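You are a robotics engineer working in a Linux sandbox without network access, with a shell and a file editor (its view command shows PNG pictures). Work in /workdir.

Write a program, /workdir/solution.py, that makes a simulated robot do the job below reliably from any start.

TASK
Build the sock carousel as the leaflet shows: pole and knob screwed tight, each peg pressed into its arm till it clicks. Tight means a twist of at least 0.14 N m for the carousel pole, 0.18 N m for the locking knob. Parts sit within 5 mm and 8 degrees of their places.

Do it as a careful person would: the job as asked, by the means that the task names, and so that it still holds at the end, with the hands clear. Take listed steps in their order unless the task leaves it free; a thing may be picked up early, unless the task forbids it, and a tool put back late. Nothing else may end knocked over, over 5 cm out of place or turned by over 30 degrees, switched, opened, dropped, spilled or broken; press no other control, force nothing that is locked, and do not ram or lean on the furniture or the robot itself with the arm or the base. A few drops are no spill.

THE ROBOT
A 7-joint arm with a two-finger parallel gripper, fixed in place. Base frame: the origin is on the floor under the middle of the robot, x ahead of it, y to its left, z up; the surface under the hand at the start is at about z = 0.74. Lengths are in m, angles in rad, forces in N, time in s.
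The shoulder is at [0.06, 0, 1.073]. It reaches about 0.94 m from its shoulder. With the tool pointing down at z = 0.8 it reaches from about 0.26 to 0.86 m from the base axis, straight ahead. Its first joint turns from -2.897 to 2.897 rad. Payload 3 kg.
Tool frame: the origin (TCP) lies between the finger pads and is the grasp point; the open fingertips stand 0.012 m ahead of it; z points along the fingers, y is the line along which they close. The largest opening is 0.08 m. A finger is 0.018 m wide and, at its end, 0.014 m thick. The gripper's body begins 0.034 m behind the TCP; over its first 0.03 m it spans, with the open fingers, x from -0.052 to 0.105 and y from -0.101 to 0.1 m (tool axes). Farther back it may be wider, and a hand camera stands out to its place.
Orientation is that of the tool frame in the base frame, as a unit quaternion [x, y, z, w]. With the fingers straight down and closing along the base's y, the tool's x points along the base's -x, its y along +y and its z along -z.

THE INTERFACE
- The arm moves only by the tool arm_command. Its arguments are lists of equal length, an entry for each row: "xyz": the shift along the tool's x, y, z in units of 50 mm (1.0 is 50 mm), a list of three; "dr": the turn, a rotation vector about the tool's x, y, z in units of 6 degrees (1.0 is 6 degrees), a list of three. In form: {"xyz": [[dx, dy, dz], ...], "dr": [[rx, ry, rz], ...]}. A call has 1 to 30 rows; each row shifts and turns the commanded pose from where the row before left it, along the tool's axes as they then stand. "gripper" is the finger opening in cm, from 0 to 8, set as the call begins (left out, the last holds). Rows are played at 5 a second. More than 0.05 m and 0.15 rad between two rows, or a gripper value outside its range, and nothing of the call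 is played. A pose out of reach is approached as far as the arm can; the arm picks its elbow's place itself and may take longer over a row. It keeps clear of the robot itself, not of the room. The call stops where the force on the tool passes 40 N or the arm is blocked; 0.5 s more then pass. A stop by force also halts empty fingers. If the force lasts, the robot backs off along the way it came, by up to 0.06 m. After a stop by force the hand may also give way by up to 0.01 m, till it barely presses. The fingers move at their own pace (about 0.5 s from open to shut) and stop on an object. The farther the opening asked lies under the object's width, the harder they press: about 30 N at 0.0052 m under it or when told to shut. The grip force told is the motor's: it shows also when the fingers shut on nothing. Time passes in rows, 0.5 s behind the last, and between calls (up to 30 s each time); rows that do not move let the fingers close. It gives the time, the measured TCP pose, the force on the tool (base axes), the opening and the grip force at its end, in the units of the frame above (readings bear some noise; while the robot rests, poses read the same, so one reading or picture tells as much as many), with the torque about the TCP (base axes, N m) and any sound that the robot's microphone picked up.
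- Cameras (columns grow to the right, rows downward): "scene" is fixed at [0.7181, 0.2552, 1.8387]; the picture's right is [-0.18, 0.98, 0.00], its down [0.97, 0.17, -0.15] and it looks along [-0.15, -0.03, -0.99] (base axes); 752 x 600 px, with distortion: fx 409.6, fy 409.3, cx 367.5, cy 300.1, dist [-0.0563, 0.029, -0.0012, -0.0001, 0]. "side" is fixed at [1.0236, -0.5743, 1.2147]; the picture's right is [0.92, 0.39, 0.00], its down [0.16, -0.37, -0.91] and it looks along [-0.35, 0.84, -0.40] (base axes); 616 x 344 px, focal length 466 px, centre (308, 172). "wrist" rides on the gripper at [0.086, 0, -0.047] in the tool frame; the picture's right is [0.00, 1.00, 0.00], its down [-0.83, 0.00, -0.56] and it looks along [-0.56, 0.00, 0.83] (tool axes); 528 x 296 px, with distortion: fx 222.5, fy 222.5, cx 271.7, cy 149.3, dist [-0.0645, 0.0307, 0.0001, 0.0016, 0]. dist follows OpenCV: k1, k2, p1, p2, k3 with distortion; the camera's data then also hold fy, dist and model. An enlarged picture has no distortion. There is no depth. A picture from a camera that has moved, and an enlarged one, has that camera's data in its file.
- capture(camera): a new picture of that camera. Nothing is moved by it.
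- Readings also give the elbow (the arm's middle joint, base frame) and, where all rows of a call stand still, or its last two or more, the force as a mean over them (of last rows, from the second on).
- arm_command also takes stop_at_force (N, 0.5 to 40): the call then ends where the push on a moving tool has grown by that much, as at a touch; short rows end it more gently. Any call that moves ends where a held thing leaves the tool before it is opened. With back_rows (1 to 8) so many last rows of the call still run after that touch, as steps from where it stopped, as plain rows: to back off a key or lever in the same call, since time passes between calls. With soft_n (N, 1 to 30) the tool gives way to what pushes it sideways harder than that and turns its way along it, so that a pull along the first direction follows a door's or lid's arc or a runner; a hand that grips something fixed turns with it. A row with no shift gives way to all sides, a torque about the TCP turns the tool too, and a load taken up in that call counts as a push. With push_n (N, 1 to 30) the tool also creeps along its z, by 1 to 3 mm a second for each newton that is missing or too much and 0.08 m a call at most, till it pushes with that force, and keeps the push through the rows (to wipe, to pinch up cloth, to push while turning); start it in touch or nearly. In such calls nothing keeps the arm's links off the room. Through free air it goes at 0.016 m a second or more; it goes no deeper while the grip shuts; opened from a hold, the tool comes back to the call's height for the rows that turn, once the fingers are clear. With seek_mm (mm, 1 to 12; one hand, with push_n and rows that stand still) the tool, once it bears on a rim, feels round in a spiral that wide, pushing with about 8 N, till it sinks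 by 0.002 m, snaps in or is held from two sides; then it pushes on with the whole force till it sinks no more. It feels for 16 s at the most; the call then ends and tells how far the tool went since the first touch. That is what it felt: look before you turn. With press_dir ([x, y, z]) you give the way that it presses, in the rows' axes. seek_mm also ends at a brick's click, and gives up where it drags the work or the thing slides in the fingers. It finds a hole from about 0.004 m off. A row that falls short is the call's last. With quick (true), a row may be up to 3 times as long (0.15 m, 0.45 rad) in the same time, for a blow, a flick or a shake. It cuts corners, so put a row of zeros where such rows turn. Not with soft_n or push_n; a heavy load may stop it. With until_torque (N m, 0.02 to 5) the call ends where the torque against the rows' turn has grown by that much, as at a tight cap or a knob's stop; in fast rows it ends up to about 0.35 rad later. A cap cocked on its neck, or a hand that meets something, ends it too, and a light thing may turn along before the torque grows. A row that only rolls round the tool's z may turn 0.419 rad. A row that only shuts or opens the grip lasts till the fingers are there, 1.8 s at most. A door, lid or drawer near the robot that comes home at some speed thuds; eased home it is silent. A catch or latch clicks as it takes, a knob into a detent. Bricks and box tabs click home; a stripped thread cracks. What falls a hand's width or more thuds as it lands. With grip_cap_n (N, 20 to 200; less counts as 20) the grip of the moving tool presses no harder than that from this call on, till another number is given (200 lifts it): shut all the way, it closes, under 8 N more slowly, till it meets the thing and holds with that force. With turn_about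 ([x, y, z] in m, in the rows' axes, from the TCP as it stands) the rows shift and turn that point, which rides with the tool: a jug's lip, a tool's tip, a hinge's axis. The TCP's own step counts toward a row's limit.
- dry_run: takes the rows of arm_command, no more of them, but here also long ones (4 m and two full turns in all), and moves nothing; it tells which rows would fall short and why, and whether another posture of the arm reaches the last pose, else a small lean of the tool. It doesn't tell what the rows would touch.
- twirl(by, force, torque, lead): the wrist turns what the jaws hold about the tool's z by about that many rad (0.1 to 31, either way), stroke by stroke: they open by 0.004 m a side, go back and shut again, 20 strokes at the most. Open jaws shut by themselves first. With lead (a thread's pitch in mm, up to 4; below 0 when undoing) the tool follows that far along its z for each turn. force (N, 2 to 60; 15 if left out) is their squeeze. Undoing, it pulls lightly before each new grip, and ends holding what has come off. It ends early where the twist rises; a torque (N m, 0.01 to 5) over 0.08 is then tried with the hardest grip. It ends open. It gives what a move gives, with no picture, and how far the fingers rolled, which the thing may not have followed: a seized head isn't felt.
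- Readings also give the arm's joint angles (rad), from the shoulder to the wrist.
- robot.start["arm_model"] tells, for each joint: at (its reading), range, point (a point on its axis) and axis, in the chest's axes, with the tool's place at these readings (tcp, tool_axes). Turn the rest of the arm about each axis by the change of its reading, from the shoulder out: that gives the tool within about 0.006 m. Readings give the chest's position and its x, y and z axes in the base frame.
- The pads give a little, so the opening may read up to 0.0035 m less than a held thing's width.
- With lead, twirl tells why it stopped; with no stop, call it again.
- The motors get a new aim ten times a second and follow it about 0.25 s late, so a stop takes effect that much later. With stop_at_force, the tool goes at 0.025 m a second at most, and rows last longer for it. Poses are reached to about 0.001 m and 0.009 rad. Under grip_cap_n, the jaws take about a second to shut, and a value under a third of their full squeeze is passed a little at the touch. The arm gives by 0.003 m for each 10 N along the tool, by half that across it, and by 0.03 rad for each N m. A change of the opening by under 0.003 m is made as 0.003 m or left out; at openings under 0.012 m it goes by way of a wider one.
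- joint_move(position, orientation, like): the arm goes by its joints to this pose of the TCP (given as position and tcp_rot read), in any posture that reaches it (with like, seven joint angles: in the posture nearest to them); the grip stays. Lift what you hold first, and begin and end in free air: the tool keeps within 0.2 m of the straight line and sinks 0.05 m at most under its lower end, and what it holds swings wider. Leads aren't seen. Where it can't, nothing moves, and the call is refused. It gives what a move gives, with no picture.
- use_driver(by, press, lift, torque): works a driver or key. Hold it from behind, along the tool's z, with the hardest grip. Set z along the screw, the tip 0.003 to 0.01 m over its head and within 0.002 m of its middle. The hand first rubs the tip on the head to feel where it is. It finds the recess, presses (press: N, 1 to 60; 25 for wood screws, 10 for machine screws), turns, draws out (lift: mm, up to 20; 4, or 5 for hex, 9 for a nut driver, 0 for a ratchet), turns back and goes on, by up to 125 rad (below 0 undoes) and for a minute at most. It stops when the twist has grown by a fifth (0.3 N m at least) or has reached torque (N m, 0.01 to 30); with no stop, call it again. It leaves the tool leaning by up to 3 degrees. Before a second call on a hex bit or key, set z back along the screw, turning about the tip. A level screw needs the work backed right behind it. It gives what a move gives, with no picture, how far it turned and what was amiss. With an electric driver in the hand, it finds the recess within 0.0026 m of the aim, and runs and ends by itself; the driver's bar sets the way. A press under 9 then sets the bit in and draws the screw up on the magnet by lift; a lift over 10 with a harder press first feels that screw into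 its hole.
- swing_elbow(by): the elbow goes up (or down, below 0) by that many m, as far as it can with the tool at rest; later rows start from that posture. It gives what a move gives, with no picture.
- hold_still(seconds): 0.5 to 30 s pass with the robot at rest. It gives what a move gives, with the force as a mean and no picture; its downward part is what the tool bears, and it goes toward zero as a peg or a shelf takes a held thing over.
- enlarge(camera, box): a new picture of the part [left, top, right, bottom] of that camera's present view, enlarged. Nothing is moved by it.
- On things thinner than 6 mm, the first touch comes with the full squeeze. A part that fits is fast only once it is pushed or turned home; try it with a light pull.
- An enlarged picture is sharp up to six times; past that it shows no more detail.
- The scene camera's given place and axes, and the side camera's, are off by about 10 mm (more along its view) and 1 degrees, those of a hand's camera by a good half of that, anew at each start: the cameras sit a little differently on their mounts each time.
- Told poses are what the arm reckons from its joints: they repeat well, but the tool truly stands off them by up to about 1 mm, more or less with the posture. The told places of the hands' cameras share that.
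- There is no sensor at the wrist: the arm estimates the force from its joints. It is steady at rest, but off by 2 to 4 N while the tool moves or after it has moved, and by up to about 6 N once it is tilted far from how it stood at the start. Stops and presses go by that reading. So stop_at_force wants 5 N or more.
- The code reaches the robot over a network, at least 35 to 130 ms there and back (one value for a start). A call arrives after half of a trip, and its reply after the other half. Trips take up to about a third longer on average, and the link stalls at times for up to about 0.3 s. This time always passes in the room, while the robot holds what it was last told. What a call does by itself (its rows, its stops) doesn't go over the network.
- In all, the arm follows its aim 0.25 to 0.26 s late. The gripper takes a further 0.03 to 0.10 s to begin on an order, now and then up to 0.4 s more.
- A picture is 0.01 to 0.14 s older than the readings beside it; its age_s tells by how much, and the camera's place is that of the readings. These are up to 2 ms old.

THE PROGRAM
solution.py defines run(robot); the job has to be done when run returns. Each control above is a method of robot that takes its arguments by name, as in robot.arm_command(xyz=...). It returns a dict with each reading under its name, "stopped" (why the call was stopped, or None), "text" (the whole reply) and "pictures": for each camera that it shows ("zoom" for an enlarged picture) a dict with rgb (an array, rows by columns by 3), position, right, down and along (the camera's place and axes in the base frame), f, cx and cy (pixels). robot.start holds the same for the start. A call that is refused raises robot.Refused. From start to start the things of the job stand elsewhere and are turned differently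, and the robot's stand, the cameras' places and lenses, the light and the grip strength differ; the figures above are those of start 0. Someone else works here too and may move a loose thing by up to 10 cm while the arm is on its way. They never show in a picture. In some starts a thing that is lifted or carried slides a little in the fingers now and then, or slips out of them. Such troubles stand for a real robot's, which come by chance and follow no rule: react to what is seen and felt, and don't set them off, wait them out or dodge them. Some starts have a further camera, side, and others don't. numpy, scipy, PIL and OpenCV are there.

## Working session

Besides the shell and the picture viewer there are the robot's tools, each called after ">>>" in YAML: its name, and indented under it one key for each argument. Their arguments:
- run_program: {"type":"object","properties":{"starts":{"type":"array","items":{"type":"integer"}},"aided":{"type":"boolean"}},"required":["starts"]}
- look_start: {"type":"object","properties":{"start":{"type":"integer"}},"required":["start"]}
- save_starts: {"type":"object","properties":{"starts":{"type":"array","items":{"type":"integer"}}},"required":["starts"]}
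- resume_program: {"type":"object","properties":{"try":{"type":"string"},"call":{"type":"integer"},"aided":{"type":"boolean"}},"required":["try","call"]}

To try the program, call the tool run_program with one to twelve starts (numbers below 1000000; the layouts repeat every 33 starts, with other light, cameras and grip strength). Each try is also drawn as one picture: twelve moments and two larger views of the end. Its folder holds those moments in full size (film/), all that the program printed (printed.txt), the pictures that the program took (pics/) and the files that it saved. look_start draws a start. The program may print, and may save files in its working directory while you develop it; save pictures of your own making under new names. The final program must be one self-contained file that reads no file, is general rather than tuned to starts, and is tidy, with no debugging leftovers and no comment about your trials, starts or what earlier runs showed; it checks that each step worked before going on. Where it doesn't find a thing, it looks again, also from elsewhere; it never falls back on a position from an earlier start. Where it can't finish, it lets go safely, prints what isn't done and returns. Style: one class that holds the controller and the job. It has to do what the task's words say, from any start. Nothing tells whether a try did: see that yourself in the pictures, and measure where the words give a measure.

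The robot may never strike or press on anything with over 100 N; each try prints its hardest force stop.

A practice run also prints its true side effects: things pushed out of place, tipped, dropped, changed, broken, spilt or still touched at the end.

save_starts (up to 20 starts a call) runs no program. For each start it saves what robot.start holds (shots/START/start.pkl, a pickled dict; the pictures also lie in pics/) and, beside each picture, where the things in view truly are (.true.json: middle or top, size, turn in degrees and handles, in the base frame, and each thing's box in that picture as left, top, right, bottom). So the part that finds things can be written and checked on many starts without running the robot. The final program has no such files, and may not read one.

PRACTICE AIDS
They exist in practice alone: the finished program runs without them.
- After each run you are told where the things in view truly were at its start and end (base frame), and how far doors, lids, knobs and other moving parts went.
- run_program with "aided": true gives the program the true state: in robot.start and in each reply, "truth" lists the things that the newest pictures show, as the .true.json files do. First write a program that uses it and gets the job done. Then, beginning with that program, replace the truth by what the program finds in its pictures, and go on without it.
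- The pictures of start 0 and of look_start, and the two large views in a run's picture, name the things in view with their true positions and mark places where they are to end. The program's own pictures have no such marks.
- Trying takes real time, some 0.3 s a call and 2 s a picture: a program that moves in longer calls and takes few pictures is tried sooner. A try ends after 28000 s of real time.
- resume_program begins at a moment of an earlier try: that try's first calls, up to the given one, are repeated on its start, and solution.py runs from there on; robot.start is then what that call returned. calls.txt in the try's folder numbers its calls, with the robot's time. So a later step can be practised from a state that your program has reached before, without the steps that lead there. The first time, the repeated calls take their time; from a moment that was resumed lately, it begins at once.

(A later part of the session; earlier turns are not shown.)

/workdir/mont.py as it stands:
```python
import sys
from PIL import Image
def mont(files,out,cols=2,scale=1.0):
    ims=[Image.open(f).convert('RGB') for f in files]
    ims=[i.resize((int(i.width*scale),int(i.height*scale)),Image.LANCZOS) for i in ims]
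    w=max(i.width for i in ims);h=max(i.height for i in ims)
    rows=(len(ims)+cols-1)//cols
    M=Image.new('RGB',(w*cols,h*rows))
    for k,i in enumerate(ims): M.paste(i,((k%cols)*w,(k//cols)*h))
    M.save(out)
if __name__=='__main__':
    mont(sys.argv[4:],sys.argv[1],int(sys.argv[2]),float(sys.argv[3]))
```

View /workdir/v/a.png

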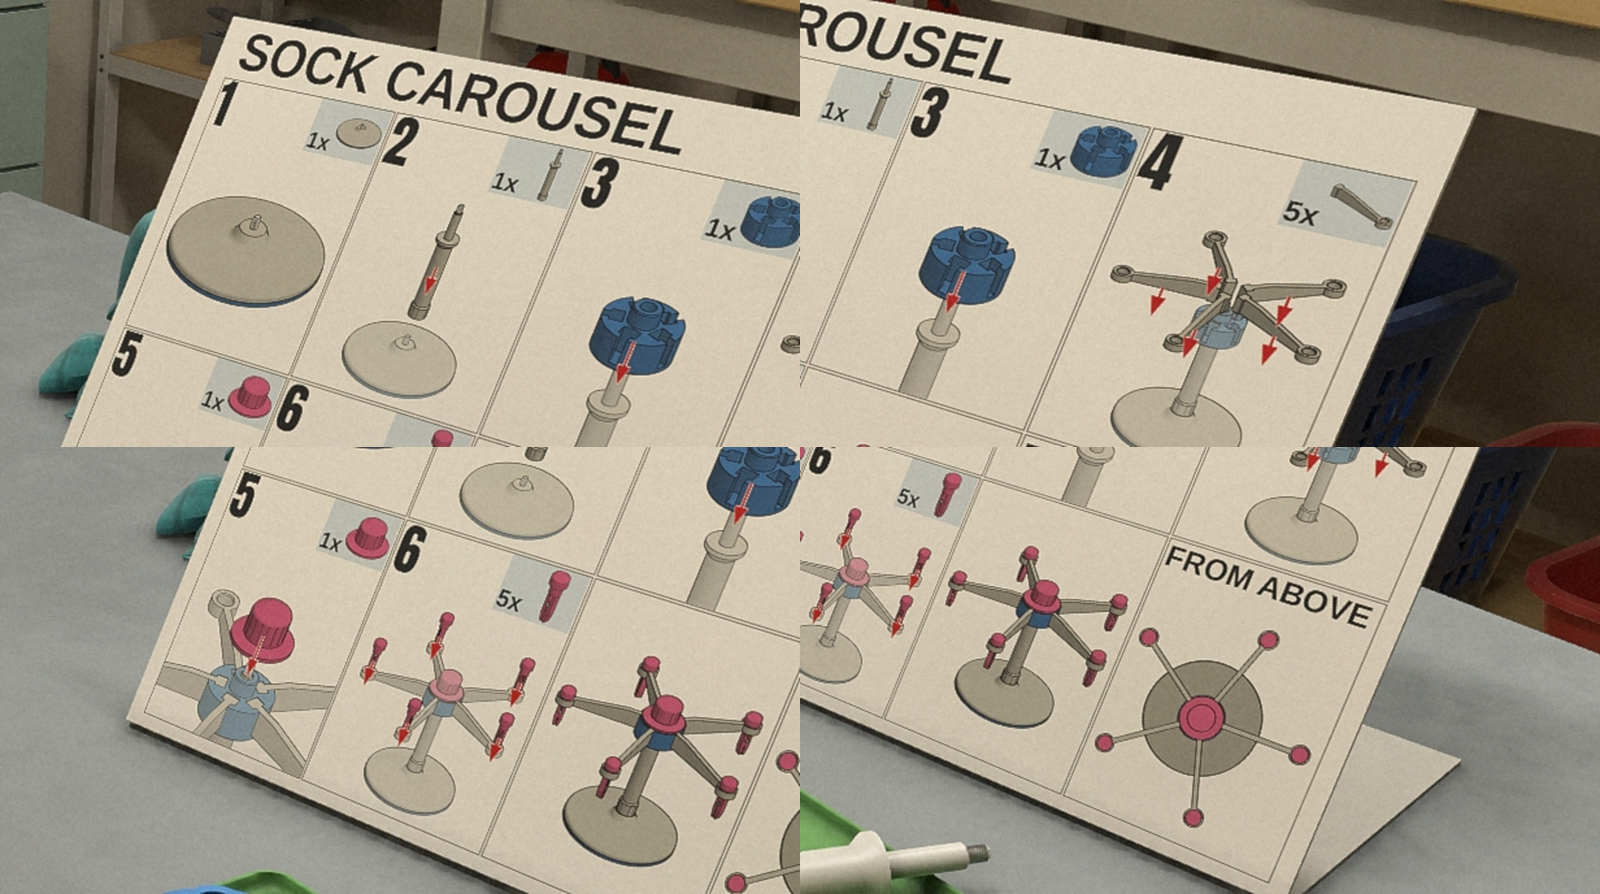

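View /workdir/v/b.png

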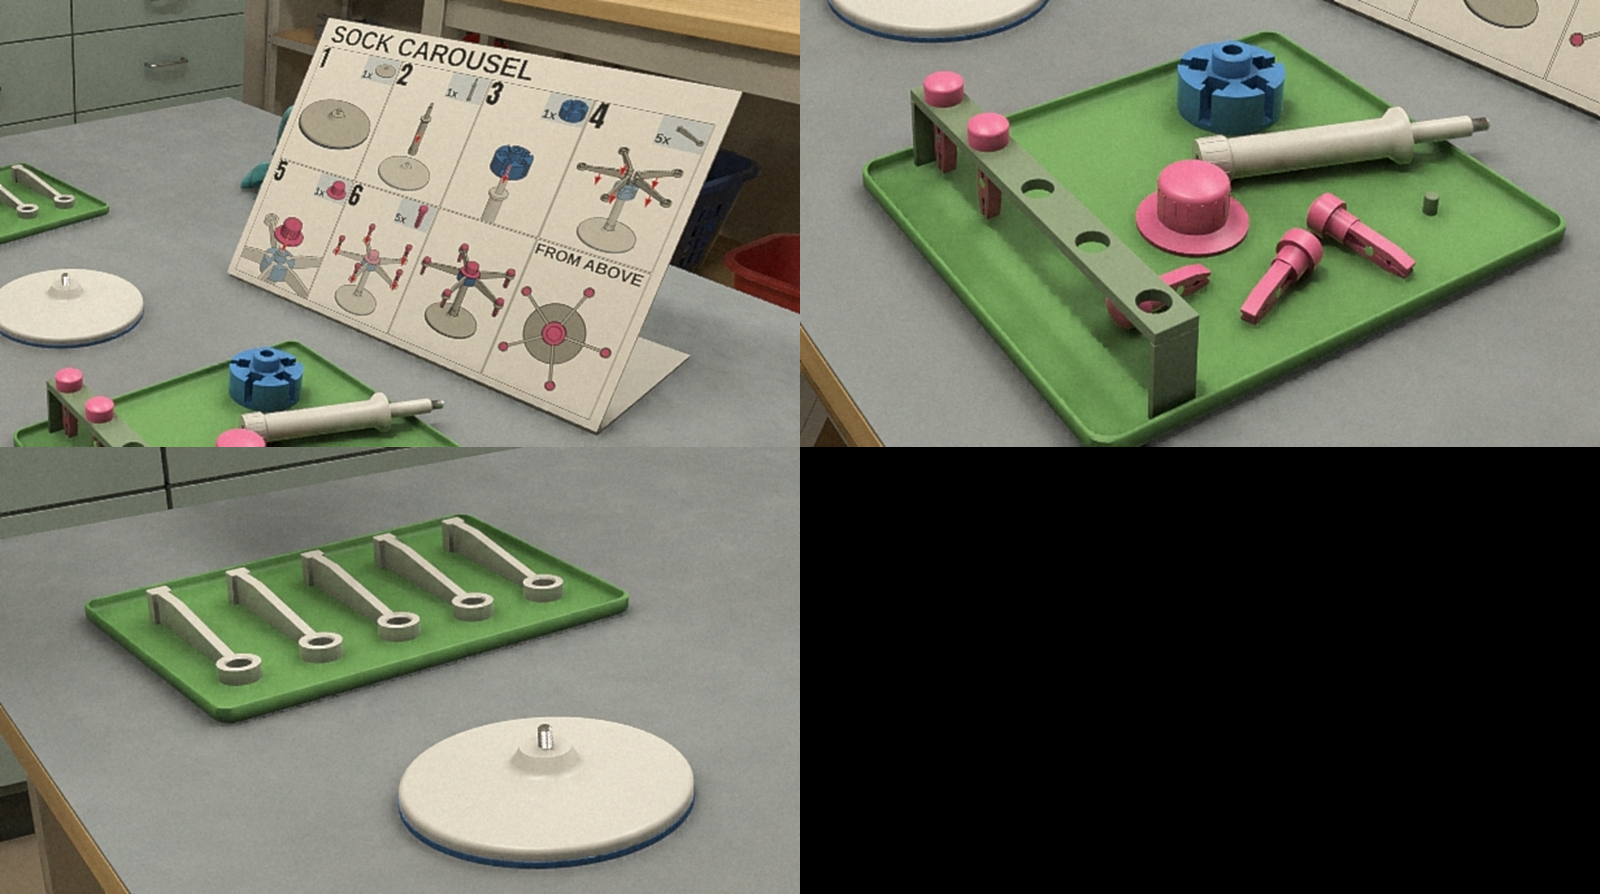

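View /workdir/v/c.png

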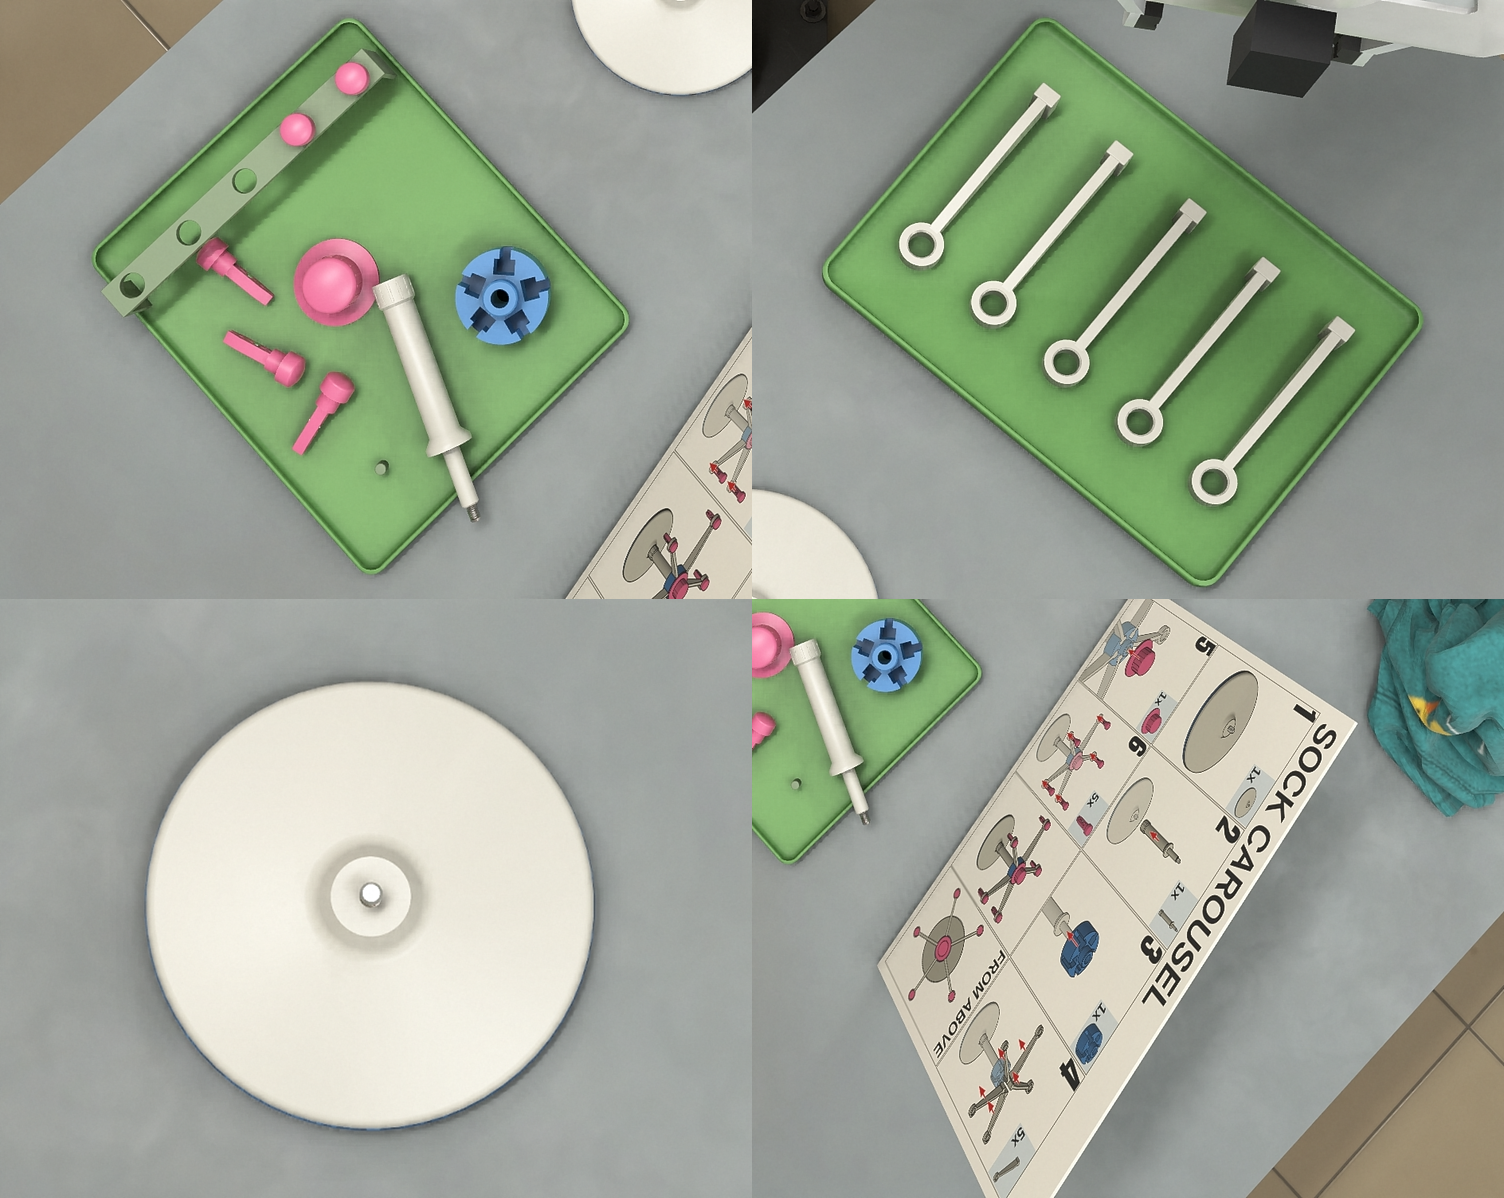

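```bash
cd /workdir; cat > summ.py <<'EOF'
import json,pickle,sys,numpy as np,glob
for s in sorted(int(p.split('/')[1]) for p in glob.glob('shots/*')):
    st=pickle.load(open(f'shots/{s}/start.pkl','rb'))
    th={}
    for f in glob.glob(f'shots/{s}/pics/*.true.json'):
        for t in json.load(open(f))['things']:
            th[(t['name'],tuple(t['centre']))]=t
    print('==',s,list(st['pictures']),'pos',st['position'],'rot',st['tcp_rot'],'chest',st['chest position'],'scene',st['pictures']['scene']['position'],st['pictures']['scene']['along'],st['pictures']['scene']['rgb'].shape,st['pictures']['scene']['f'], 'wr',st['pictures']['wrist']['rgb'].shape,st['pictures']['wrist']['f'])
    by={}
    for (n,c),t in th.items(): by.setdefault(n,[]).append(t)
    for n,l in by.items():
        if n in('carousel arm',): print('   ',n,len(l),l[0]['size'],[t['tilt'] for t in l],[t['yaw'] for t in l],l[0]['centre']);continue
        if n=='swivel peg': print('   ',n,len(l),l[0]['size'],[(t['tilt'],round(np.hypot(*t['centre'][:2]),2)) for t in l]);continue
        for t in l: print('   ',n,t['centre'],t['size'],t['yaw'],t['tilt'],'r=%.2f'%np.hypot(*t['centre'][:2]))
EOF
python3 summ.py; python3 mont.py v/a.png 3 0.85 shots/{1,2,3,4,5,6}/pics/000_scene.png
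```

```text
== 0 ['scene', 'wrist', 'side'] pos [0.3348, 0.4195, 1.0558] rot [0.0, 1.0, 0.0, 0.0] chest [0.0001, -0.0001, 1.0729] scene [0.7181 0.2552 1.8387] [-0.1467 -0.0264 -0.9888] (600, 752, 3) 409.6 wr (296, 528, 3) 222.5
    weighted carousel foot [0.609, 0.243, 0.761] [0.16, 0.16, 0.042] -83.0 0 r=0.66
    slotted hub [0.846, 0.159, 0.764] [0.064, 0.064, 0.04] 114.0 0 r=0.86
    carousel arm 5 [0.136, 0.026, 0.022] [0, 0, 0, 0, 0] [-30.0, -30.0, -30.0, -30.0, -30.0] [0.318, 0.336, 0.755]
    carousel pole [0.923, 0.125, 0.759] [0.032, 0.032, 0.172] -148.0 88 r=0.93
    locking knob [0.859, 0.041, 0.76] [0.058, 0.058, 0.032] -36.0 0 r=0.86
    swivel peg 5 [0.022, 0.022, 0.06] [(0, np.float64(0.72)), (0, np.float64(0.76)), (82, np.float64(0.92)), (82, np.float64(0.87)), (82, np.float64(0.95))]
    green arm tray [0.374, 0.433, 0.746] [0.22, 0.3, 0.012] -30.0 0 r=0.57
== 1 ['scene', 'wrist', 'side'] pos [0.1974, 0.5101, 1.0529] rot [0.0, 1.0, 0.0, 0.0] chest [0.0002, -0.0, 1.0731] scene [0.6177 0.2792 1.7447] [-0.3024  0.2685 -0.9146] (600, 752, 3) 591.8 wr (296, 528, 3) 222.5
    weighted carousel foot [0.304, 0.587, 0.761] [0.16, 0.16, 0.042] 112.0 0 r=0.66
    slotted hub [0.569, 0.587, 0.764] [0.064, 0.064, 0.04] -36.0 0 r=0.82
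    carousel arm 5 [0.136, 0.026, 0.022] [0, 0, 0, 0, 0] [-14.0, -14.0, -14.0, -14.0, -14.0] [0.002, 0.473, 0.755]
    carousel pole [0.663, 0.561, 0.759] [0.032, 0.032, 0.172] -149.0 88 r=0.87
    locking knob [0.629, 0.5, 0.76] [0.058, 0.058, 0.032] -17.0 0 r=0.80
    swivel peg 5 [0.022, 0.022, 0.06] [(0, np.float64(0.67)), (0, np.float64(0.7)), (82, np.float64(0.85)), (82, np.float64(0.75)), (84, np.float64(0.72))]
    green arm tray [0.029, 0.582, 0.746] [0.22, 0.3, 0.012] -14.0 0 r=0.58
== 2 ['scene', 'wrist', 'side'] pos [0.2183, 0.4375, 1.0479] rot [-0.003, 1.0, 0.0, 0.003] chest [-0.0, -0.0001, 1.0731] scene [0.2895 0.5547 1.8249] [ 0.1    -0.0876 -0.9911] (600, 752, 3) 515.9 wr (296, 528, 3) 222.5
    weighted carousel foot [0.344, 0.492, 0.761] [0.16, 0.16, 0.042] -91.0 0 r=0.60
    slotted hub [0.526, 0.572, 0.76] [0.064, 0.064, 0.04] -24.0 0 r=0.78
    carousel arm 5 [0.136, 0.026, 0.022] [0, 0, 0, 0, 0] [-3.0, -3.0, -3.0, -3.0, -3.0] [0.053, 0.414, 0.755]
    carousel pole [0.733, 0.461, 0.759] [0.032, 0.032, 0.172] 150.0 88 r=0.87
    locking knob [0.779, 0.391, 0.76] [0.058, 0.058, 0.032] -101.0 0 r=0.87
    swivel peg 5 [0.022, 0.022, 0.06] [(0, np.float64(0.66)), (0, np.float64(0.7)), (82, np.float64(0.82)), (82, np.float64(0.82)), (82, np.float64(0.79))]
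    green arm tray [0.059, 0.525, 0.746] [0.22, 0.3, 0.012] -3.0 0 r=0.53
== 3 ['scene', 'wrist', 'side'] pos [0.4611, 0.078, 1.0247] rot [0.001, 1.0, 0.001, 0.001] chest [0.0001, -0.0002, 1.0729] scene [0.1367 0.4524 1.7594] [ 0.2805 -0.1415 -0.9494] (600, 752, 3) 515.5 wr (296, 528, 3) 222.5
    weighted carousel foot [0.442, 0.372, 0.761] [0.16, 0.16, 0.042] 133.0 0 r=0.58
    slotted hub [0.669, 0.248, 0.764] [0.064, 0.064, 0.04] -50.0 0 r=0.71
    carousel arm 5 [0.136, 0.026, 0.022] [0, 0, 0, 0, 0] [-33.0, -33.0, -33.0, -33.0, -33.0] [0.212, 0.47, 0.755]
    carousel pole [0.743, 0.141, 0.759] [0.032, 0.032, 0.172] 96.0 88 r=0.76
    locking knob [0.631, 0.138, 0.76] [0.058, 0.058, 0.032] -50.0 0 r=0.65
    swivel peg 5 [0.022, 0.022, 0.06] [(0, np.float64(0.52)), (0, np.float64(0.54)), (82, np.float64(0.71)), (82, np.float64(0.63)), (84, np.float64(0.67))]
    green peg tray [0.636, 0.155, 0.767] [0.25, 0.3, 0.054] -50.0 0 r=0.65
== 4 ['scene', 'wrist', 'side'] pos [0.152, 0.4972, 1.0154] rot [0.0, 1.0, -0.001, 0.0] chest [-0.0001, 0.0001, 1.0729] scene [3.1670e-01 2.0000e-04 1.8052e+00] [ 0.118   0.2231 -0.9676] (600, 752, 3) 639.0 wr (296, 528, 3) 222.5
    weighted carousel foot [0.479, 0.314, 0.761] [0.16, 0.16, 0.042] -95.0 0 r=0.57
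    slotted hub [0.684, 0.193, 0.764] [0.064, 0.064, 0.04] 63.0 0 r=0.71
    carousel arm 5 [0.136, 0.026, 0.022] [0, 0, 0, 0, 0] [-40.0, -40.0, -40.0, -40.0, -40.0] [0.146, 0.358, 0.755]
    carousel pole [0.745, 0.12, 0.759] [0.032, 0.032, 0.172] 38.0 88 r=0.75
    locking knob [0.655, 0.078, 0.76] [0.058, 0.058, 0.032] -113.0 0 r=0.66
    swivel peg 5 [0.022, 0.022, 0.06] [(0, np.float64(0.53)), (0, np.float64(0.57)), (90, np.float64(0.73)), (82, np.float64(0.69)), (90, np.float64(0.76))]
    green arm tray [0.218, 0.444, 0.746] [0.22, 0.3, 0.012] -40.0 0 r=0.49
== 5 ['scene', 'wrist', 'side'] pos [0.4845, 0.0256, 1.0317] rot [0.0, 1.0, 0.0, 0.0] chest [0.0001, -0.0001, 1.073] scene [ 0.1644 -0.1136  2.1325] [ 0.2978  0.2711 -0.9153] (600, 752, 3) 766.6 wr (296, 528, 3) 222.5
    weighted carousel foot [0.581, 0.304, 0.761] [0.16, 0.16, 0.042] 55.0 0 r=0.66
    slotted hub [0.809, 0.149, 0.764] [0.064, 0.064, 0.04] 135.0 0 r=0.82
    carousel arm 5 [0.136, 0.026, 0.022] [0, 0, 0, 0, 0] [-22.0, -22.0, -22.0, -22.0, -22.0] [0.287, 0.369, 0.755]
    carousel pole [0.961, 0.075, 0.83] [0.032, 0.032, 0.172] -132.0 0 r=0.96
    locking knob [0.893, 0.032, 0.76] [0.058, 0.058, 0.032] -71.0 0 r=0.89
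    swivel peg 5 [0.022, 0.022, 0.06] [(0, np.float64(0.69)), (0, np.float64(0.73)), (82, np.float64(0.84)), (82, np.float64(0.79)), (82, np.float64(0.84))]
    green peg tray [0.833, 0.07, 0.767] [0.25, 0.3, 0.054] -38.0 0 r=0.84
== 6 ['scene', 'wrist', 'side'] pos [0.4895, 0.1305, 0.9817] rot [0.0, 1.0, 0.0, 0.0] chest [-0.0001, -0.0, 1.073] scene [0.4102 0.0939 2.174 ] [-0.0107  0.3396 -0.9405] (600, 752, 3) 766.6 wr (296, 528, 3) 222.5
    weighted carousel foot [0.366, 0.599, 0.761] [0.16, 0.16, 0.042] 174.0 0 r=0.70
    slotted hub [0.569, 0.588, 0.764] [0.064, 0.064, 0.04] 87.0 0 r=0.82
    carousel arm 5 [0.136, 0.026, 0.022] [0, 0, 0, 0, 0] [-19.0, -19.0, -19.0, -19.0, -19.0] [0.035, 0.498, 0.755]
    carousel pole [0.613, 0.479, 0.759] [0.032, 0.032, 0.172] -173.0 88 r=0.78
    locking knob [0.697, 0.436, 0.76] [0.058, 0.058, 0.032] -101.0 0 r=0.82
    swivel peg 5 [0.022, 0.022, 0.06] [(0, np.float64(0.65)), (0, np.float64(0.68)), (74, np.float64(0.89)), (82, np.float64(0.88)), (82, np.float64(0.81))]
    green peg tray [0.621, 0.5, 0.767] [0.25, 0.3, 0.054] -15.0 0 r=0.80
== 7 ['scene', 'wrist', 'side'] pos [0.3091, 0.4579, 1.0237] rot [0.0, 1.0, 0.0, 0.0] chest [-0.0001, -0.0, 1.073] scene [0.6146 0.2577 1.8119] [-0.1487 -0.003  -0.9889] (600, 752, 3) 434.0 wr (296, 528, 3) 222.5
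    weighted carousel foot [0.484, 0.411, 0.761] [0.16, 0.16, 0.042] 4.0 0 r=0.63
    slotted hub [0.716, 0.292, 0.764] [0.064, 0.064, 0.04] 85.0 0 r=0.77
    carousel arm 5 [0.136, 0.026, 0.022] [0, 0, 0, 0, 0] [-33.0, -33.0, -33.0, -33.0, -33.0] [0.179, 0.394, 0.755]
    carousel pole [0.843, 0.233, 0.83] [0.032, 0.032, 0.172] -36.0 0 r=0.87
    locking knob [0.755, 0.176, 0.76] [0.058, 0.058, 0.032] 33.0 0 r=0.78
    swivel peg 5 [0.022, 0.022, 0.06] [(0, np.float64(0.61)), (0, np.float64(0.64)), (82, np.float64(0.81)), (82, np.float64(0.86)), (82, np.float64(0.72))]
    green arm tray [0.24, 0.488, 0.746] [0.22, 0.3, 0.012] -33.0 0 r=0.54
== 8 ['scene', 'wrist', 'side'] pos [0.3647, 0.1379, 1.0748] rot [0.0, 1.0, 0.0, 0.0] chest [0.0, -0.0001, 1.0732] scene [ 0.2218 -0.0427  2.16  ] [ 0.2097  0.2148 -0.9539] (600, 752, 3) 766.6 wr (296, 528, 3) 222.5
    weighted carousel foot [0.51, 0.287, 0.761] [0.16, 0.16, 0.042] 120.0 0 r=0.59
    slotted hub [0.723, 0.342, 0.76] [0.064, 0.064, 0.04] -131.0 0 r=0.80
    carousel arm 5 [0.136, 0.026, 0.022] [0, 0, 0, 0, 0] [-52.0, -52.0, -52.0, -52.0, -52.0] [0.164, 0.362, 0.755]
    carousel pole [0.886, 0.16, 0.83] [0.032, 0.032, 0.172] -33.0 0 r=0.90
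    locking knob [0.752, 0.097, 0.76] [0.058, 0.058, 0.032] -108.0 0 r=0.76
    swivel peg 5 [0.022, 0.022, 0.06] [(0, np.float64(0.64)), (0, np.float64(0.68)), (82, np.float64(0.86)), (82, np.float64(0.84)), (82, np.float64(0.83))]
== 9 ['scene', 'wrist', 'side'] pos [0.2088, 0.4451, 1.0433] rot [0.0, 1.0, 0.0, 0.0] chest [0.0002, -0.0, 1.073] scene [0.0689 0.2389 2.1742] [ 0.1809  0.2052 -0.9619] (600, 752, 3) 766.6 wr (296, 528, 3) 222.5
    weighted carousel foot [0.386, 0.582, 0.761] [0.16, 0.16, 0.042] -85.0 0 r=0.70
    slotted hub [0.57, 0.478, 0.764] [0.064, 0.064, 0.04] -22.0 0 r=0.74
    carousel arm 5 [0.136, 0.026, 0.022] [0, 0, 0, 0, 0] [-7.0, -7.0, -7.0, -7.0, -7.0] [0.091, 0.582, 0.755]
    carousel pole [0.669, 0.361, 0.759] [0.032, 0.032, 0.172] -83.0 88 r=0.76
    locking knob [0.565, 0.38, 0.76] [0.058, 0.058, 0.032] 61.0 0 r=0.68
    swivel peg 5 [0.022, 0.022, 0.06] [(0, np.float64(0.56)), (0, np.float64(0.58)), (82, np.float64(0.63)), (83, np.float64(0.86)), (82, np.float64(0.79))]
    green arm tray [0.106, 0.694, 0.746] [0.22, 0.3, 0.012] -7.0 0 r=0.70
== 10 ['scene', 'wrist', 'side'] pos [0.3736, 0.3097, 1.038] rot [0.001, 1.0, 0.0, 0.0] chest [0.0002, -0.0002, 1.073] scene [ 0.5857 -0.059   1.7849] [ 0.0813  0.3269 -0.9415] (600, 752, 3) 579.0 wr (296, 528, 3) 222.5
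    weighted carousel foot [0.633, 0.331, 0.761] [0.16, 0.16, 0.042] -121.0 0 r=0.71
    slotted hub [0.864, 0.213, 0.764] [0.064, 0.064, 0.04] -99.0 0 r=0.89
    carousel arm 5 [0.136, 0.026, 0.022] [0, 0, 0, 0, 0] [-53.0, -53.0, -53.0, -53.0, -53.0] [0.349, 0.476, 0.755]
    carousel pole [0.918, 0.074, 0.759] [0.032, 0.032, 0.172] 80.0 88 r=0.92
    locking knob [0.809, 0.089, 0.76] [0.058, 0.058, 0.032] -139.0 0 r=0.81
    swivel peg 5 [0.022, 0.022, 0.06] [(0, np.float64(0.7)), (0, np.float64(0.72)), (73, np.float64(0.85)), (0, np.float64(0.77)), (82, np.float64(0.86))]
    green arm tray [0.439, 0.542, 0.746] [0.22, 0.3, 0.012] -53.0 0 r=0.70
== 11 ['scene', 'wrist', 'side'] pos [0.3805, 0.4103, 0.9884] rot [-0.001, 1.0, -0.001, 0.0] chest [0.0001, 0.0, 1.0731] scene [0.1831 0.0638 2.1486] [ 0.1956  0.2092 -0.9581] (600, 752, 3) 766.6 wr (296, 528, 3) 222.5
    weighted carousel foot [0.469, 0.413, 0.761] [0.16, 0.16, 0.042] -177.0 0 r=0.62
    slotted hub [0.719, 0.306, 0.764] [0.064, 0.064, 0.04] -113.0 0 r=0.78
    carousel arm 5 [0.136, 0.026, 0.022] [0, 0, 0, 0, 0] [-26.0, -26.0, -26.0, -26.0, -26.0] [0.162, 0.455, 0.755]
    carousel pole [0.845, 0.197, 0.83] [0.032, 0.032, 0.172] -8.0 0 r=0.87
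    locking knob [0.704, 0.1, 0.76] [0.058, 0.058, 0.032] 51.0 0 r=0.71
    swivel peg 5 [0.022, 0.022, 0.06] [(0, np.float64(0.6)), (0, np.float64(0.64)), (84, np.float64(0.78)), (82, np.float64(0.84)), (82, np.float64(0.8))]
    green arm tray [0.211, 0.556, 0.746] [0.22, 0.3, 0.012] -26.0 0 r=0.59
== 12 ['scene', 'wrist', 'side'] pos [0.3968, 0.2792, 1.0355] rot [0.0, 1.0, -0.001, -0.001] chest [-0.0002, -0.0, 1.0732] scene [ 0.6246 -0.0946  1.7958] [-0.0793  0.3314 -0.9401] (600, 752, 3) 570.1 wr (296, 528, 3) 222.5
    weighted carousel foot [0.598, 0.294, 0.761] [0.16, 0.16, 0.042] -176.0 0 r=0.67
    slotted hub [0.778, 0.214, 0.764] [0.064, 0.064, 0.04] 78.0 0 r=0.81
    carousel arm 5 [0.136, 0.026, 0.022] [0, 0, 0, 0, 0] [-7.0, -7.0, -7.0, -7.0, -7.0] [0.315, 0.307, 0.755]
    carousel pole [0.907, 0.092, 0.759] [0.032, 0.032, 0.172] 55.0 88 r=0.91
    locking knob [0.853, 0.142, 0.76] [0.058, 0.058, 0.032] 68.0 0 r=0.86
    swivel peg 5 [0.022, 0.022, 0.06] [(0, np.float64(0.65)), (0, np.float64(0.69)), (93, np.float64(0.87)), (82, np.float64(0.81)), (82, np.float64(0.89))]
    green arm tray [0.329, 0.418, 0.746] [0.22, 0.3, 0.012] -7.0 0 r=0.53
== 13 ['scene', 'wrist', 'side'] pos [0.2432, 0.3861, 1.0021] rot [0.0, 1.0, 0.0, 0.0] chest [0.0, -0.0, 1.073] scene [0.3165 0.3877 1.8442] [ 0.0224  0.1611 -0.9867] (600, 752, 3) 530.6 wr (296, 528, 3) 222.5
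    weighted carousel foot [0.339, 0.63, 0.761] [0.16, 0.16, 0.042] -44.0 0 r=0.72
    slotted hub [0.6, 0.587, 0.764] [0.064, 0.064, 0.04] -23.0 0 r=0.84
    carousel arm 5 [0.136, 0.026, 0.022] [0, 0, 0, 0, 0] [-7.0, -7.0, -7.0, -7.0, -7.0] [0.068, 0.563, 0.755]
    carousel pole [0.71, 0.46, 0.759] [0.032, 0.032, 0.172] -81.0 88 r=0.85
    locking knob [0.637, 0.486, 0.76] [0.058, 0.058, 0.032] -2.0 0 r=0.80
    swivel peg 5 [0.022, 0.022, 0.06] [(0, np.float64(0.66)), (0, np.float64(0.7)), (73, np.float64(0.78)), (82, np.float64(0.79)), (82, np.float64(0.91))]
    green arm tray [0.081, 0.674, 0.746] [0.22, 0.3, 0.012] -7.0 0 r=0.68
== 14 ['scene', 'wrist', 'side'] pos [0.2337, 0.4499, 1.006] rot [-0.002, 1.0, 0.0, 0.001] chest [0.0001, 0.0, 1.073] scene [-0.0626  0.3345  2.0842] [ 0.3729  0.0517 -0.9264] (600, 752, 3) 766.6 wr (296, 528, 3) 222.5
    weighted carousel foot [0.486, 0.475, 0.761] [0.16, 0.16, 0.042] 98.0 0 r=0.68
    slotted hub [0.699, 0.322, 0.764] [0.064, 0.064, 0.04] -42.0 0 r=0.77
    carousel arm 5 [0.136, 0.026, 0.022] [0, 0, 0, 0, 0] [-42.0, -42.0, -42.0, -42.0, -42.0] [0.179, 0.573, 0.755]
    carousel pole [0.798, 0.253, 0.83] [0.032, 0.032, 0.172] -42.0 0 r=0.84
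    locking knob [0.728, 0.189, 0.76] [0.058, 0.058, 0.032] 136.0 0 r=0.75
    swivel peg 5 [0.022, 0.022, 0.06] [(0, np.float64(0.58)), (0, np.float64(0.6)), (82, np.float64(0.73)), (83, np.float64(0.84)), (82, np.float64(0.79))]
    green arm tray [0.254, 0.657, 0.746] [0.22, 0.3, 0.012] -42.0 0 r=0.70
== 15 ['scene', 'wrist', 'side'] pos [0.4684, 0.0741, 1.0728] rot [0.002, 1.0, 0.0, 0.0] chest [0.0, -0.0, 1.0731] scene [0.478  0.1518 1.8128] [ 0.0819  0.1578 -0.9841] (600, 752, 3) 655.2 wr (296, 528, 3) 222.5
    weighted carousel foot [0.605, 0.447, 0.761] [0.16, 0.16, 0.042] 180.0 0 r=0.75
    slotted hub [0.831, 0.305, 0.764] [0.064, 0.064, 0.04] 141.0 0 r=0.89
    carousel arm 5 [0.136, 0.026, 0.022] [0, 0, 0, 0, 0] [-33.0, -33.0, -33.0, -33.0, -33.0] [0.294, 0.485, 0.755]
    carousel pole [0.88, 0.236, 0.759] [0.032, 0.032, 0.172] 6.0 88 r=0.91
    locking knob [0.829, 0.143, 0.76] [0.058, 0.058, 0.032] -167.0 0 r=0.84
    swivel peg 5 [0.022, 0.022, 0.06] [(0, np.float64(0.7)), (0, np.float64(0.73)), (102, np.float64(0.85)), (82, np.float64(0.92)), (94, np.float64(0.8))]
== 16 ['scene', 'wrist', 'side'] pos [0.2324, 0.4147, 1.069] rot [0.0, 1.0, 0.0, 0.0] chest [-0.0, -0.0001, 1.0731] scene [0.4232 0.0851 1.8401] [-0.0255  0.2485 -0.9683] (600, 752, 3) 571.3 wr (296, 528, 3) 222.5
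    weighted carousel foot [0.45, 0.385, 0.761] [0.16, 0.16, 0.042] 40.0 0 r=0.59
    slotted hub [0.736, 0.283, 0.764] [0.064, 0.064, 0.04] 16.0 0 r=0.79
    carousel arm 5 [0.136, 0.026, 0.022] [0, 0, 0, 0, 0] [-45.0, -45.0, -45.0, -45.0, -45.0] [0.104, 0.447, 0.755]
    carousel pole [0.806, 0.201, 0.83] [0.032, 0.032, 0.172] -44.0 0 r=0.83
    locking knob [0.705, 0.187, 0.76] [0.058, 0.058, 0.032] -147.0 0 r=0.73
    swivel peg 5 [0.022, 0.022, 0.06] [(0, np.float64(0.57)), (0, np.float64(0.59)), (90, np.float64(0.8)), (84, np.float64(0.79)), (82, np.float64(0.68))]
    green arm tray [0.183, 0.526, 0.746] [0.22, 0.3, 0.012] -45.0 0 r=0.56
== 17 ['scene', 'wrist', 'side'] pos [0.4754, 0.0952, 0.9894] rot [-0.001, 1.0, 0.0, 0.0] chest [0.0001, -0.0001, 1.073] scene [ 0.4009 -0.0828  2.1495] [ 0.062   0.2518 -0.9658] (600, 752, 3) 766.6 wr (296, 528, 3) 222.5
    weighted carousel foot [0.472, 0.352, 0.761] [0.16, 0.16, 0.042] -48.0 0 r=0.59
    slotted hub [0.744, 0.26, 0.764] [0.064, 0.064, 0.04] -30.0 0 r=0.79
    carousel arm 5 [0.136, 0.026, 0.022] [0, 0, 0, 0, 0] [-27.0, -27.0, -27.0, -27.0, -27.0] [0.206, 0.389, 0.755]
    carousel pole [0.836, 0.193, 0.759] [0.032, 0.032, 0.172] 110.0 88 r=0.86
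    locking knob [0.805, 0.132, 0.76] [0.058, 0.058, 0.032] -12.0 0 r=0.82
    swivel peg 5 [0.022, 0.022, 0.06] [(0, np.float64(0.62)), (0, np.float64(0.66)), (82, np.float64(0.74)), (84, np.float64(0.85)), (0, np.float64(0.78))]
    green peg tray [0.744, 0.162, 0.767] [0.25, 0.3, 0.054] -30.0 0 r=0.76
== 18 ['scene', 'wrist', 'side'] pos [0.4302, 0.0851, 0.9816] rot [0.0, 1.0, 0.0, 0.0] chest [0.0002, -0.0, 1.0731] scene [0.596  0.2963 1.7888] [ 0.0463 -0.235  -0.9709] (600, 752, 3) 582.0 wr (296, 528, 3) 222.5
    weighted carousel foot [0.576, 0.136, 0.761] [0.16, 0.16, 0.042] 119.0 0 r=0.59
    slotted hub [0.752, 0.024, 0.764] [0.064, 0.064, 0.04] -139.0 0 r=0.75
    carousel arm 5 [0.136, 0.026, 0.022] [0, 0, 0, 0, 0] [-55.0, -55.0, -55.0, -55.0, -55.0] [0.308, 0.236, 0.755]
    carousel pole [0.853, -0.104, 0.76] [0.032, 0.032, 0.172] -70.0 91 r=0.86
    locking knob [0.755, -0.148, 0.76] [0.058, 0.058, 0.032] 137.0 0 r=0.77
    swivel peg 5 [0.022, 0.022, 0.06] [(0, np.float64(0.61)), (0, np.float64(0.65)), (94, np.float64(0.68)), (84, np.float64(0.95)), (82, np.float64(0.78))]
    green arm tray [0.4, 0.3, 0.746] [0.22, 0.3, 0.012] -55.0 0 r=0.50
    green peg tray [0.747, -0.103, 0.767] [0.25, 0.3, 0.054] -47.0 0 r=0.75
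== 19 ['scene', 'wrist', 'side'] pos [0.2565, 0.3554, 0.986] rot [0.0, 1.0, 0.001, 0.0] chest [-0.0001, -0.0001, 1.073] scene [ 0.4385 -0.0863  1.8033] [ 0.0709  0.2849 -0.9559] (600, 752, 3) 570.7 wr (296, 528, 3) 222.5
    weighted carousel foot [0.511, 0.243, 0.761] [0.16, 0.16, 0.042] 66.0 0 r=0.57
    slotted hub [0.759, 0.134, 0.764] [0.064, 0.064, 0.04] -13.0 0 r=0.77
    carousel arm 5 [0.136, 0.026, 0.022] [0, 0, 0, 0, 0] [-39.0, -39.0, -39.0, -39.0, -39.0] [0.212, 0.365, 0.755]
    carousel pole [0.833, -0.023, 0.759] [0.032, 0.032, 0.172] 107.0 88 r=0.83
    locking knob [0.771, 0.001, 0.76] [0.058, 0.058, 0.032] -81.0 0 r=0.77
    swivel peg 5 [0.022, 0.022, 0.06] [(0, np.float64(0.61)), (0, np.float64(0.63)), (82, np.float64(0.84)), (82, np.float64(0.72)), (90, np.float64(0.71))]
    green arm tray [0.282, 0.453, 0.746] [0.22, 0.3, 0.012] -39.0 0 r=0.53
```

View /workdir/v/a.png

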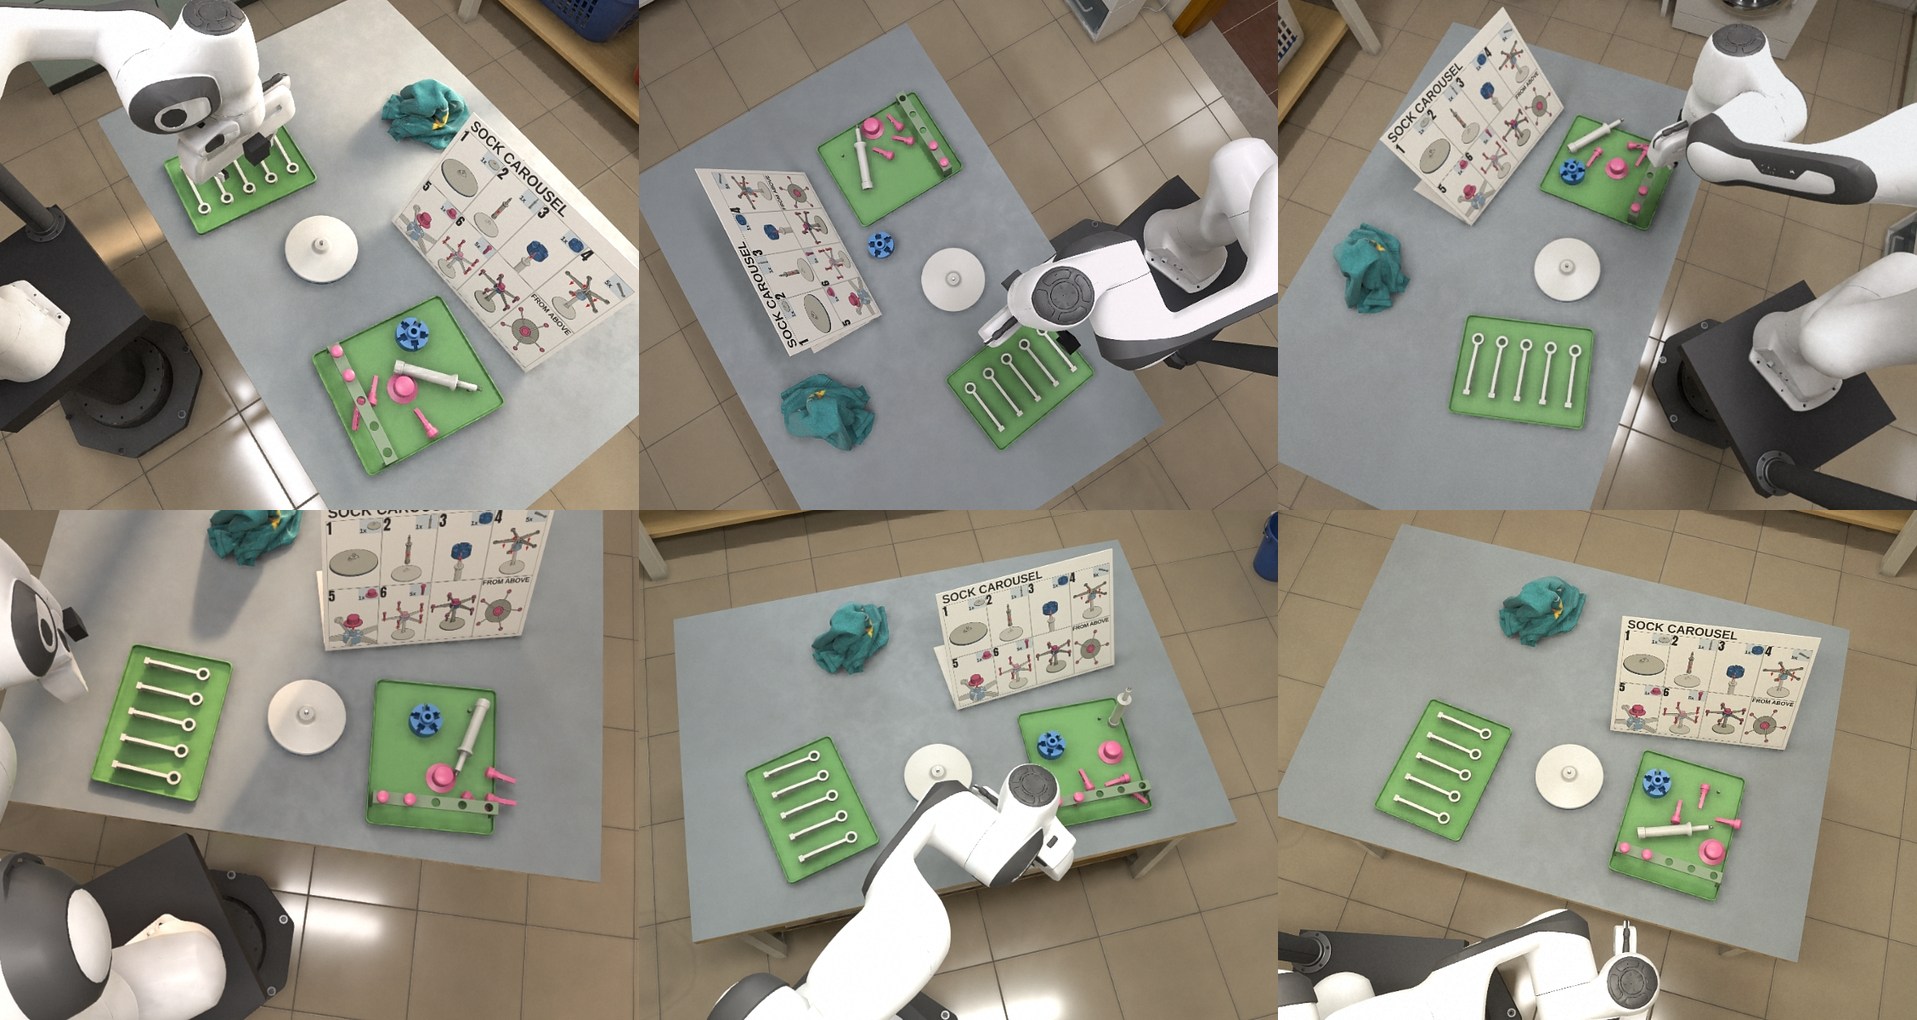

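```bash
cd /workdir; cat > ortho.py <<'EOF'
import json,pickle,sys,numpy as np,glob,cv2
def proj(p,P):
    d=P-np.array(p['position']); x=d@np.array(p['right']);y=d@np.array(p['down']);z=d@np.array(p['along'])
    x=x/z;y=y/z
    if p.get('dist') is not None:
        k1,k2,p1,p2,k3=p['dist'];r2=x*x+y*y;g=1+k1*r2+k2*r2*r2+k3*r2**3
        x,y=x*g+2*p1*x*y+p2*(r2+2*x*x),y*g+p1*(r2+2*y*y)+2*p2*x*y
    return np.stack([p['f']*x+p['cx'],p.get('fy',p['f'])*y+p['cy']],-1)
def things(s):
    th={}
    for f in glob.glob(f'shots/{s}/pics/*.true.json'):
        for t in json.load(open(f))['things']: th[(t['name'],tuple(t['centre']))]=t
    return list(th.values())
if __name__=='__main__':
  ims=[]
  for s in map(int,sys.argv[2:]):
    st=pickle.load(open(f'shots/{s}/start.pkl','rb'));p=st['pictures']['scene'];th=things(s)
    c=np.mean([t['centre'] for t in th if t['name'] in('swivel peg','carousel pole','slotted hub')],0)
    a=np.arctan2(c[1],c[0]);f=np.array([np.cos(a),np.sin(a),0]);r=np.array([np.sin(a),-np.cos(a),0]);c[2]=.755
    n=400;u,v=np.meshgrid(np.arange(n)-n/2,np.arange(n)-n/2)
    P=c+u[...,None]*r*.0012-v[...,None]*f*.0012
    q=proj(p,P).astype(np.float32)
    im=cv2.remap(p['rgb'],q[...,0],q[...,1],cv2.INTER_CUBIC)
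    for R in(.8,.86,.92):
        cv2.circle(im,(n//2,int(n/2+np.hypot(*c[:2])/.0012)),int(R/.0012),(255,255,0) if R==.86 else (120,120,0),1)
    cv2.putText(im,str(s),(5,25),0,.9,(255,0,0),2);ims.append(im)
  while len(ims)%5: ims.append(ims[0]*0)
  cv2.imwrite(sys.argv[1],np.vstack([np.hstack(ims[i:i+5]) for i in range(0,len(ims),5)])[...,::-1])
EOF
python3 ortho.py v/a.png $(seq 0 19)
```

```text
(no output)
```

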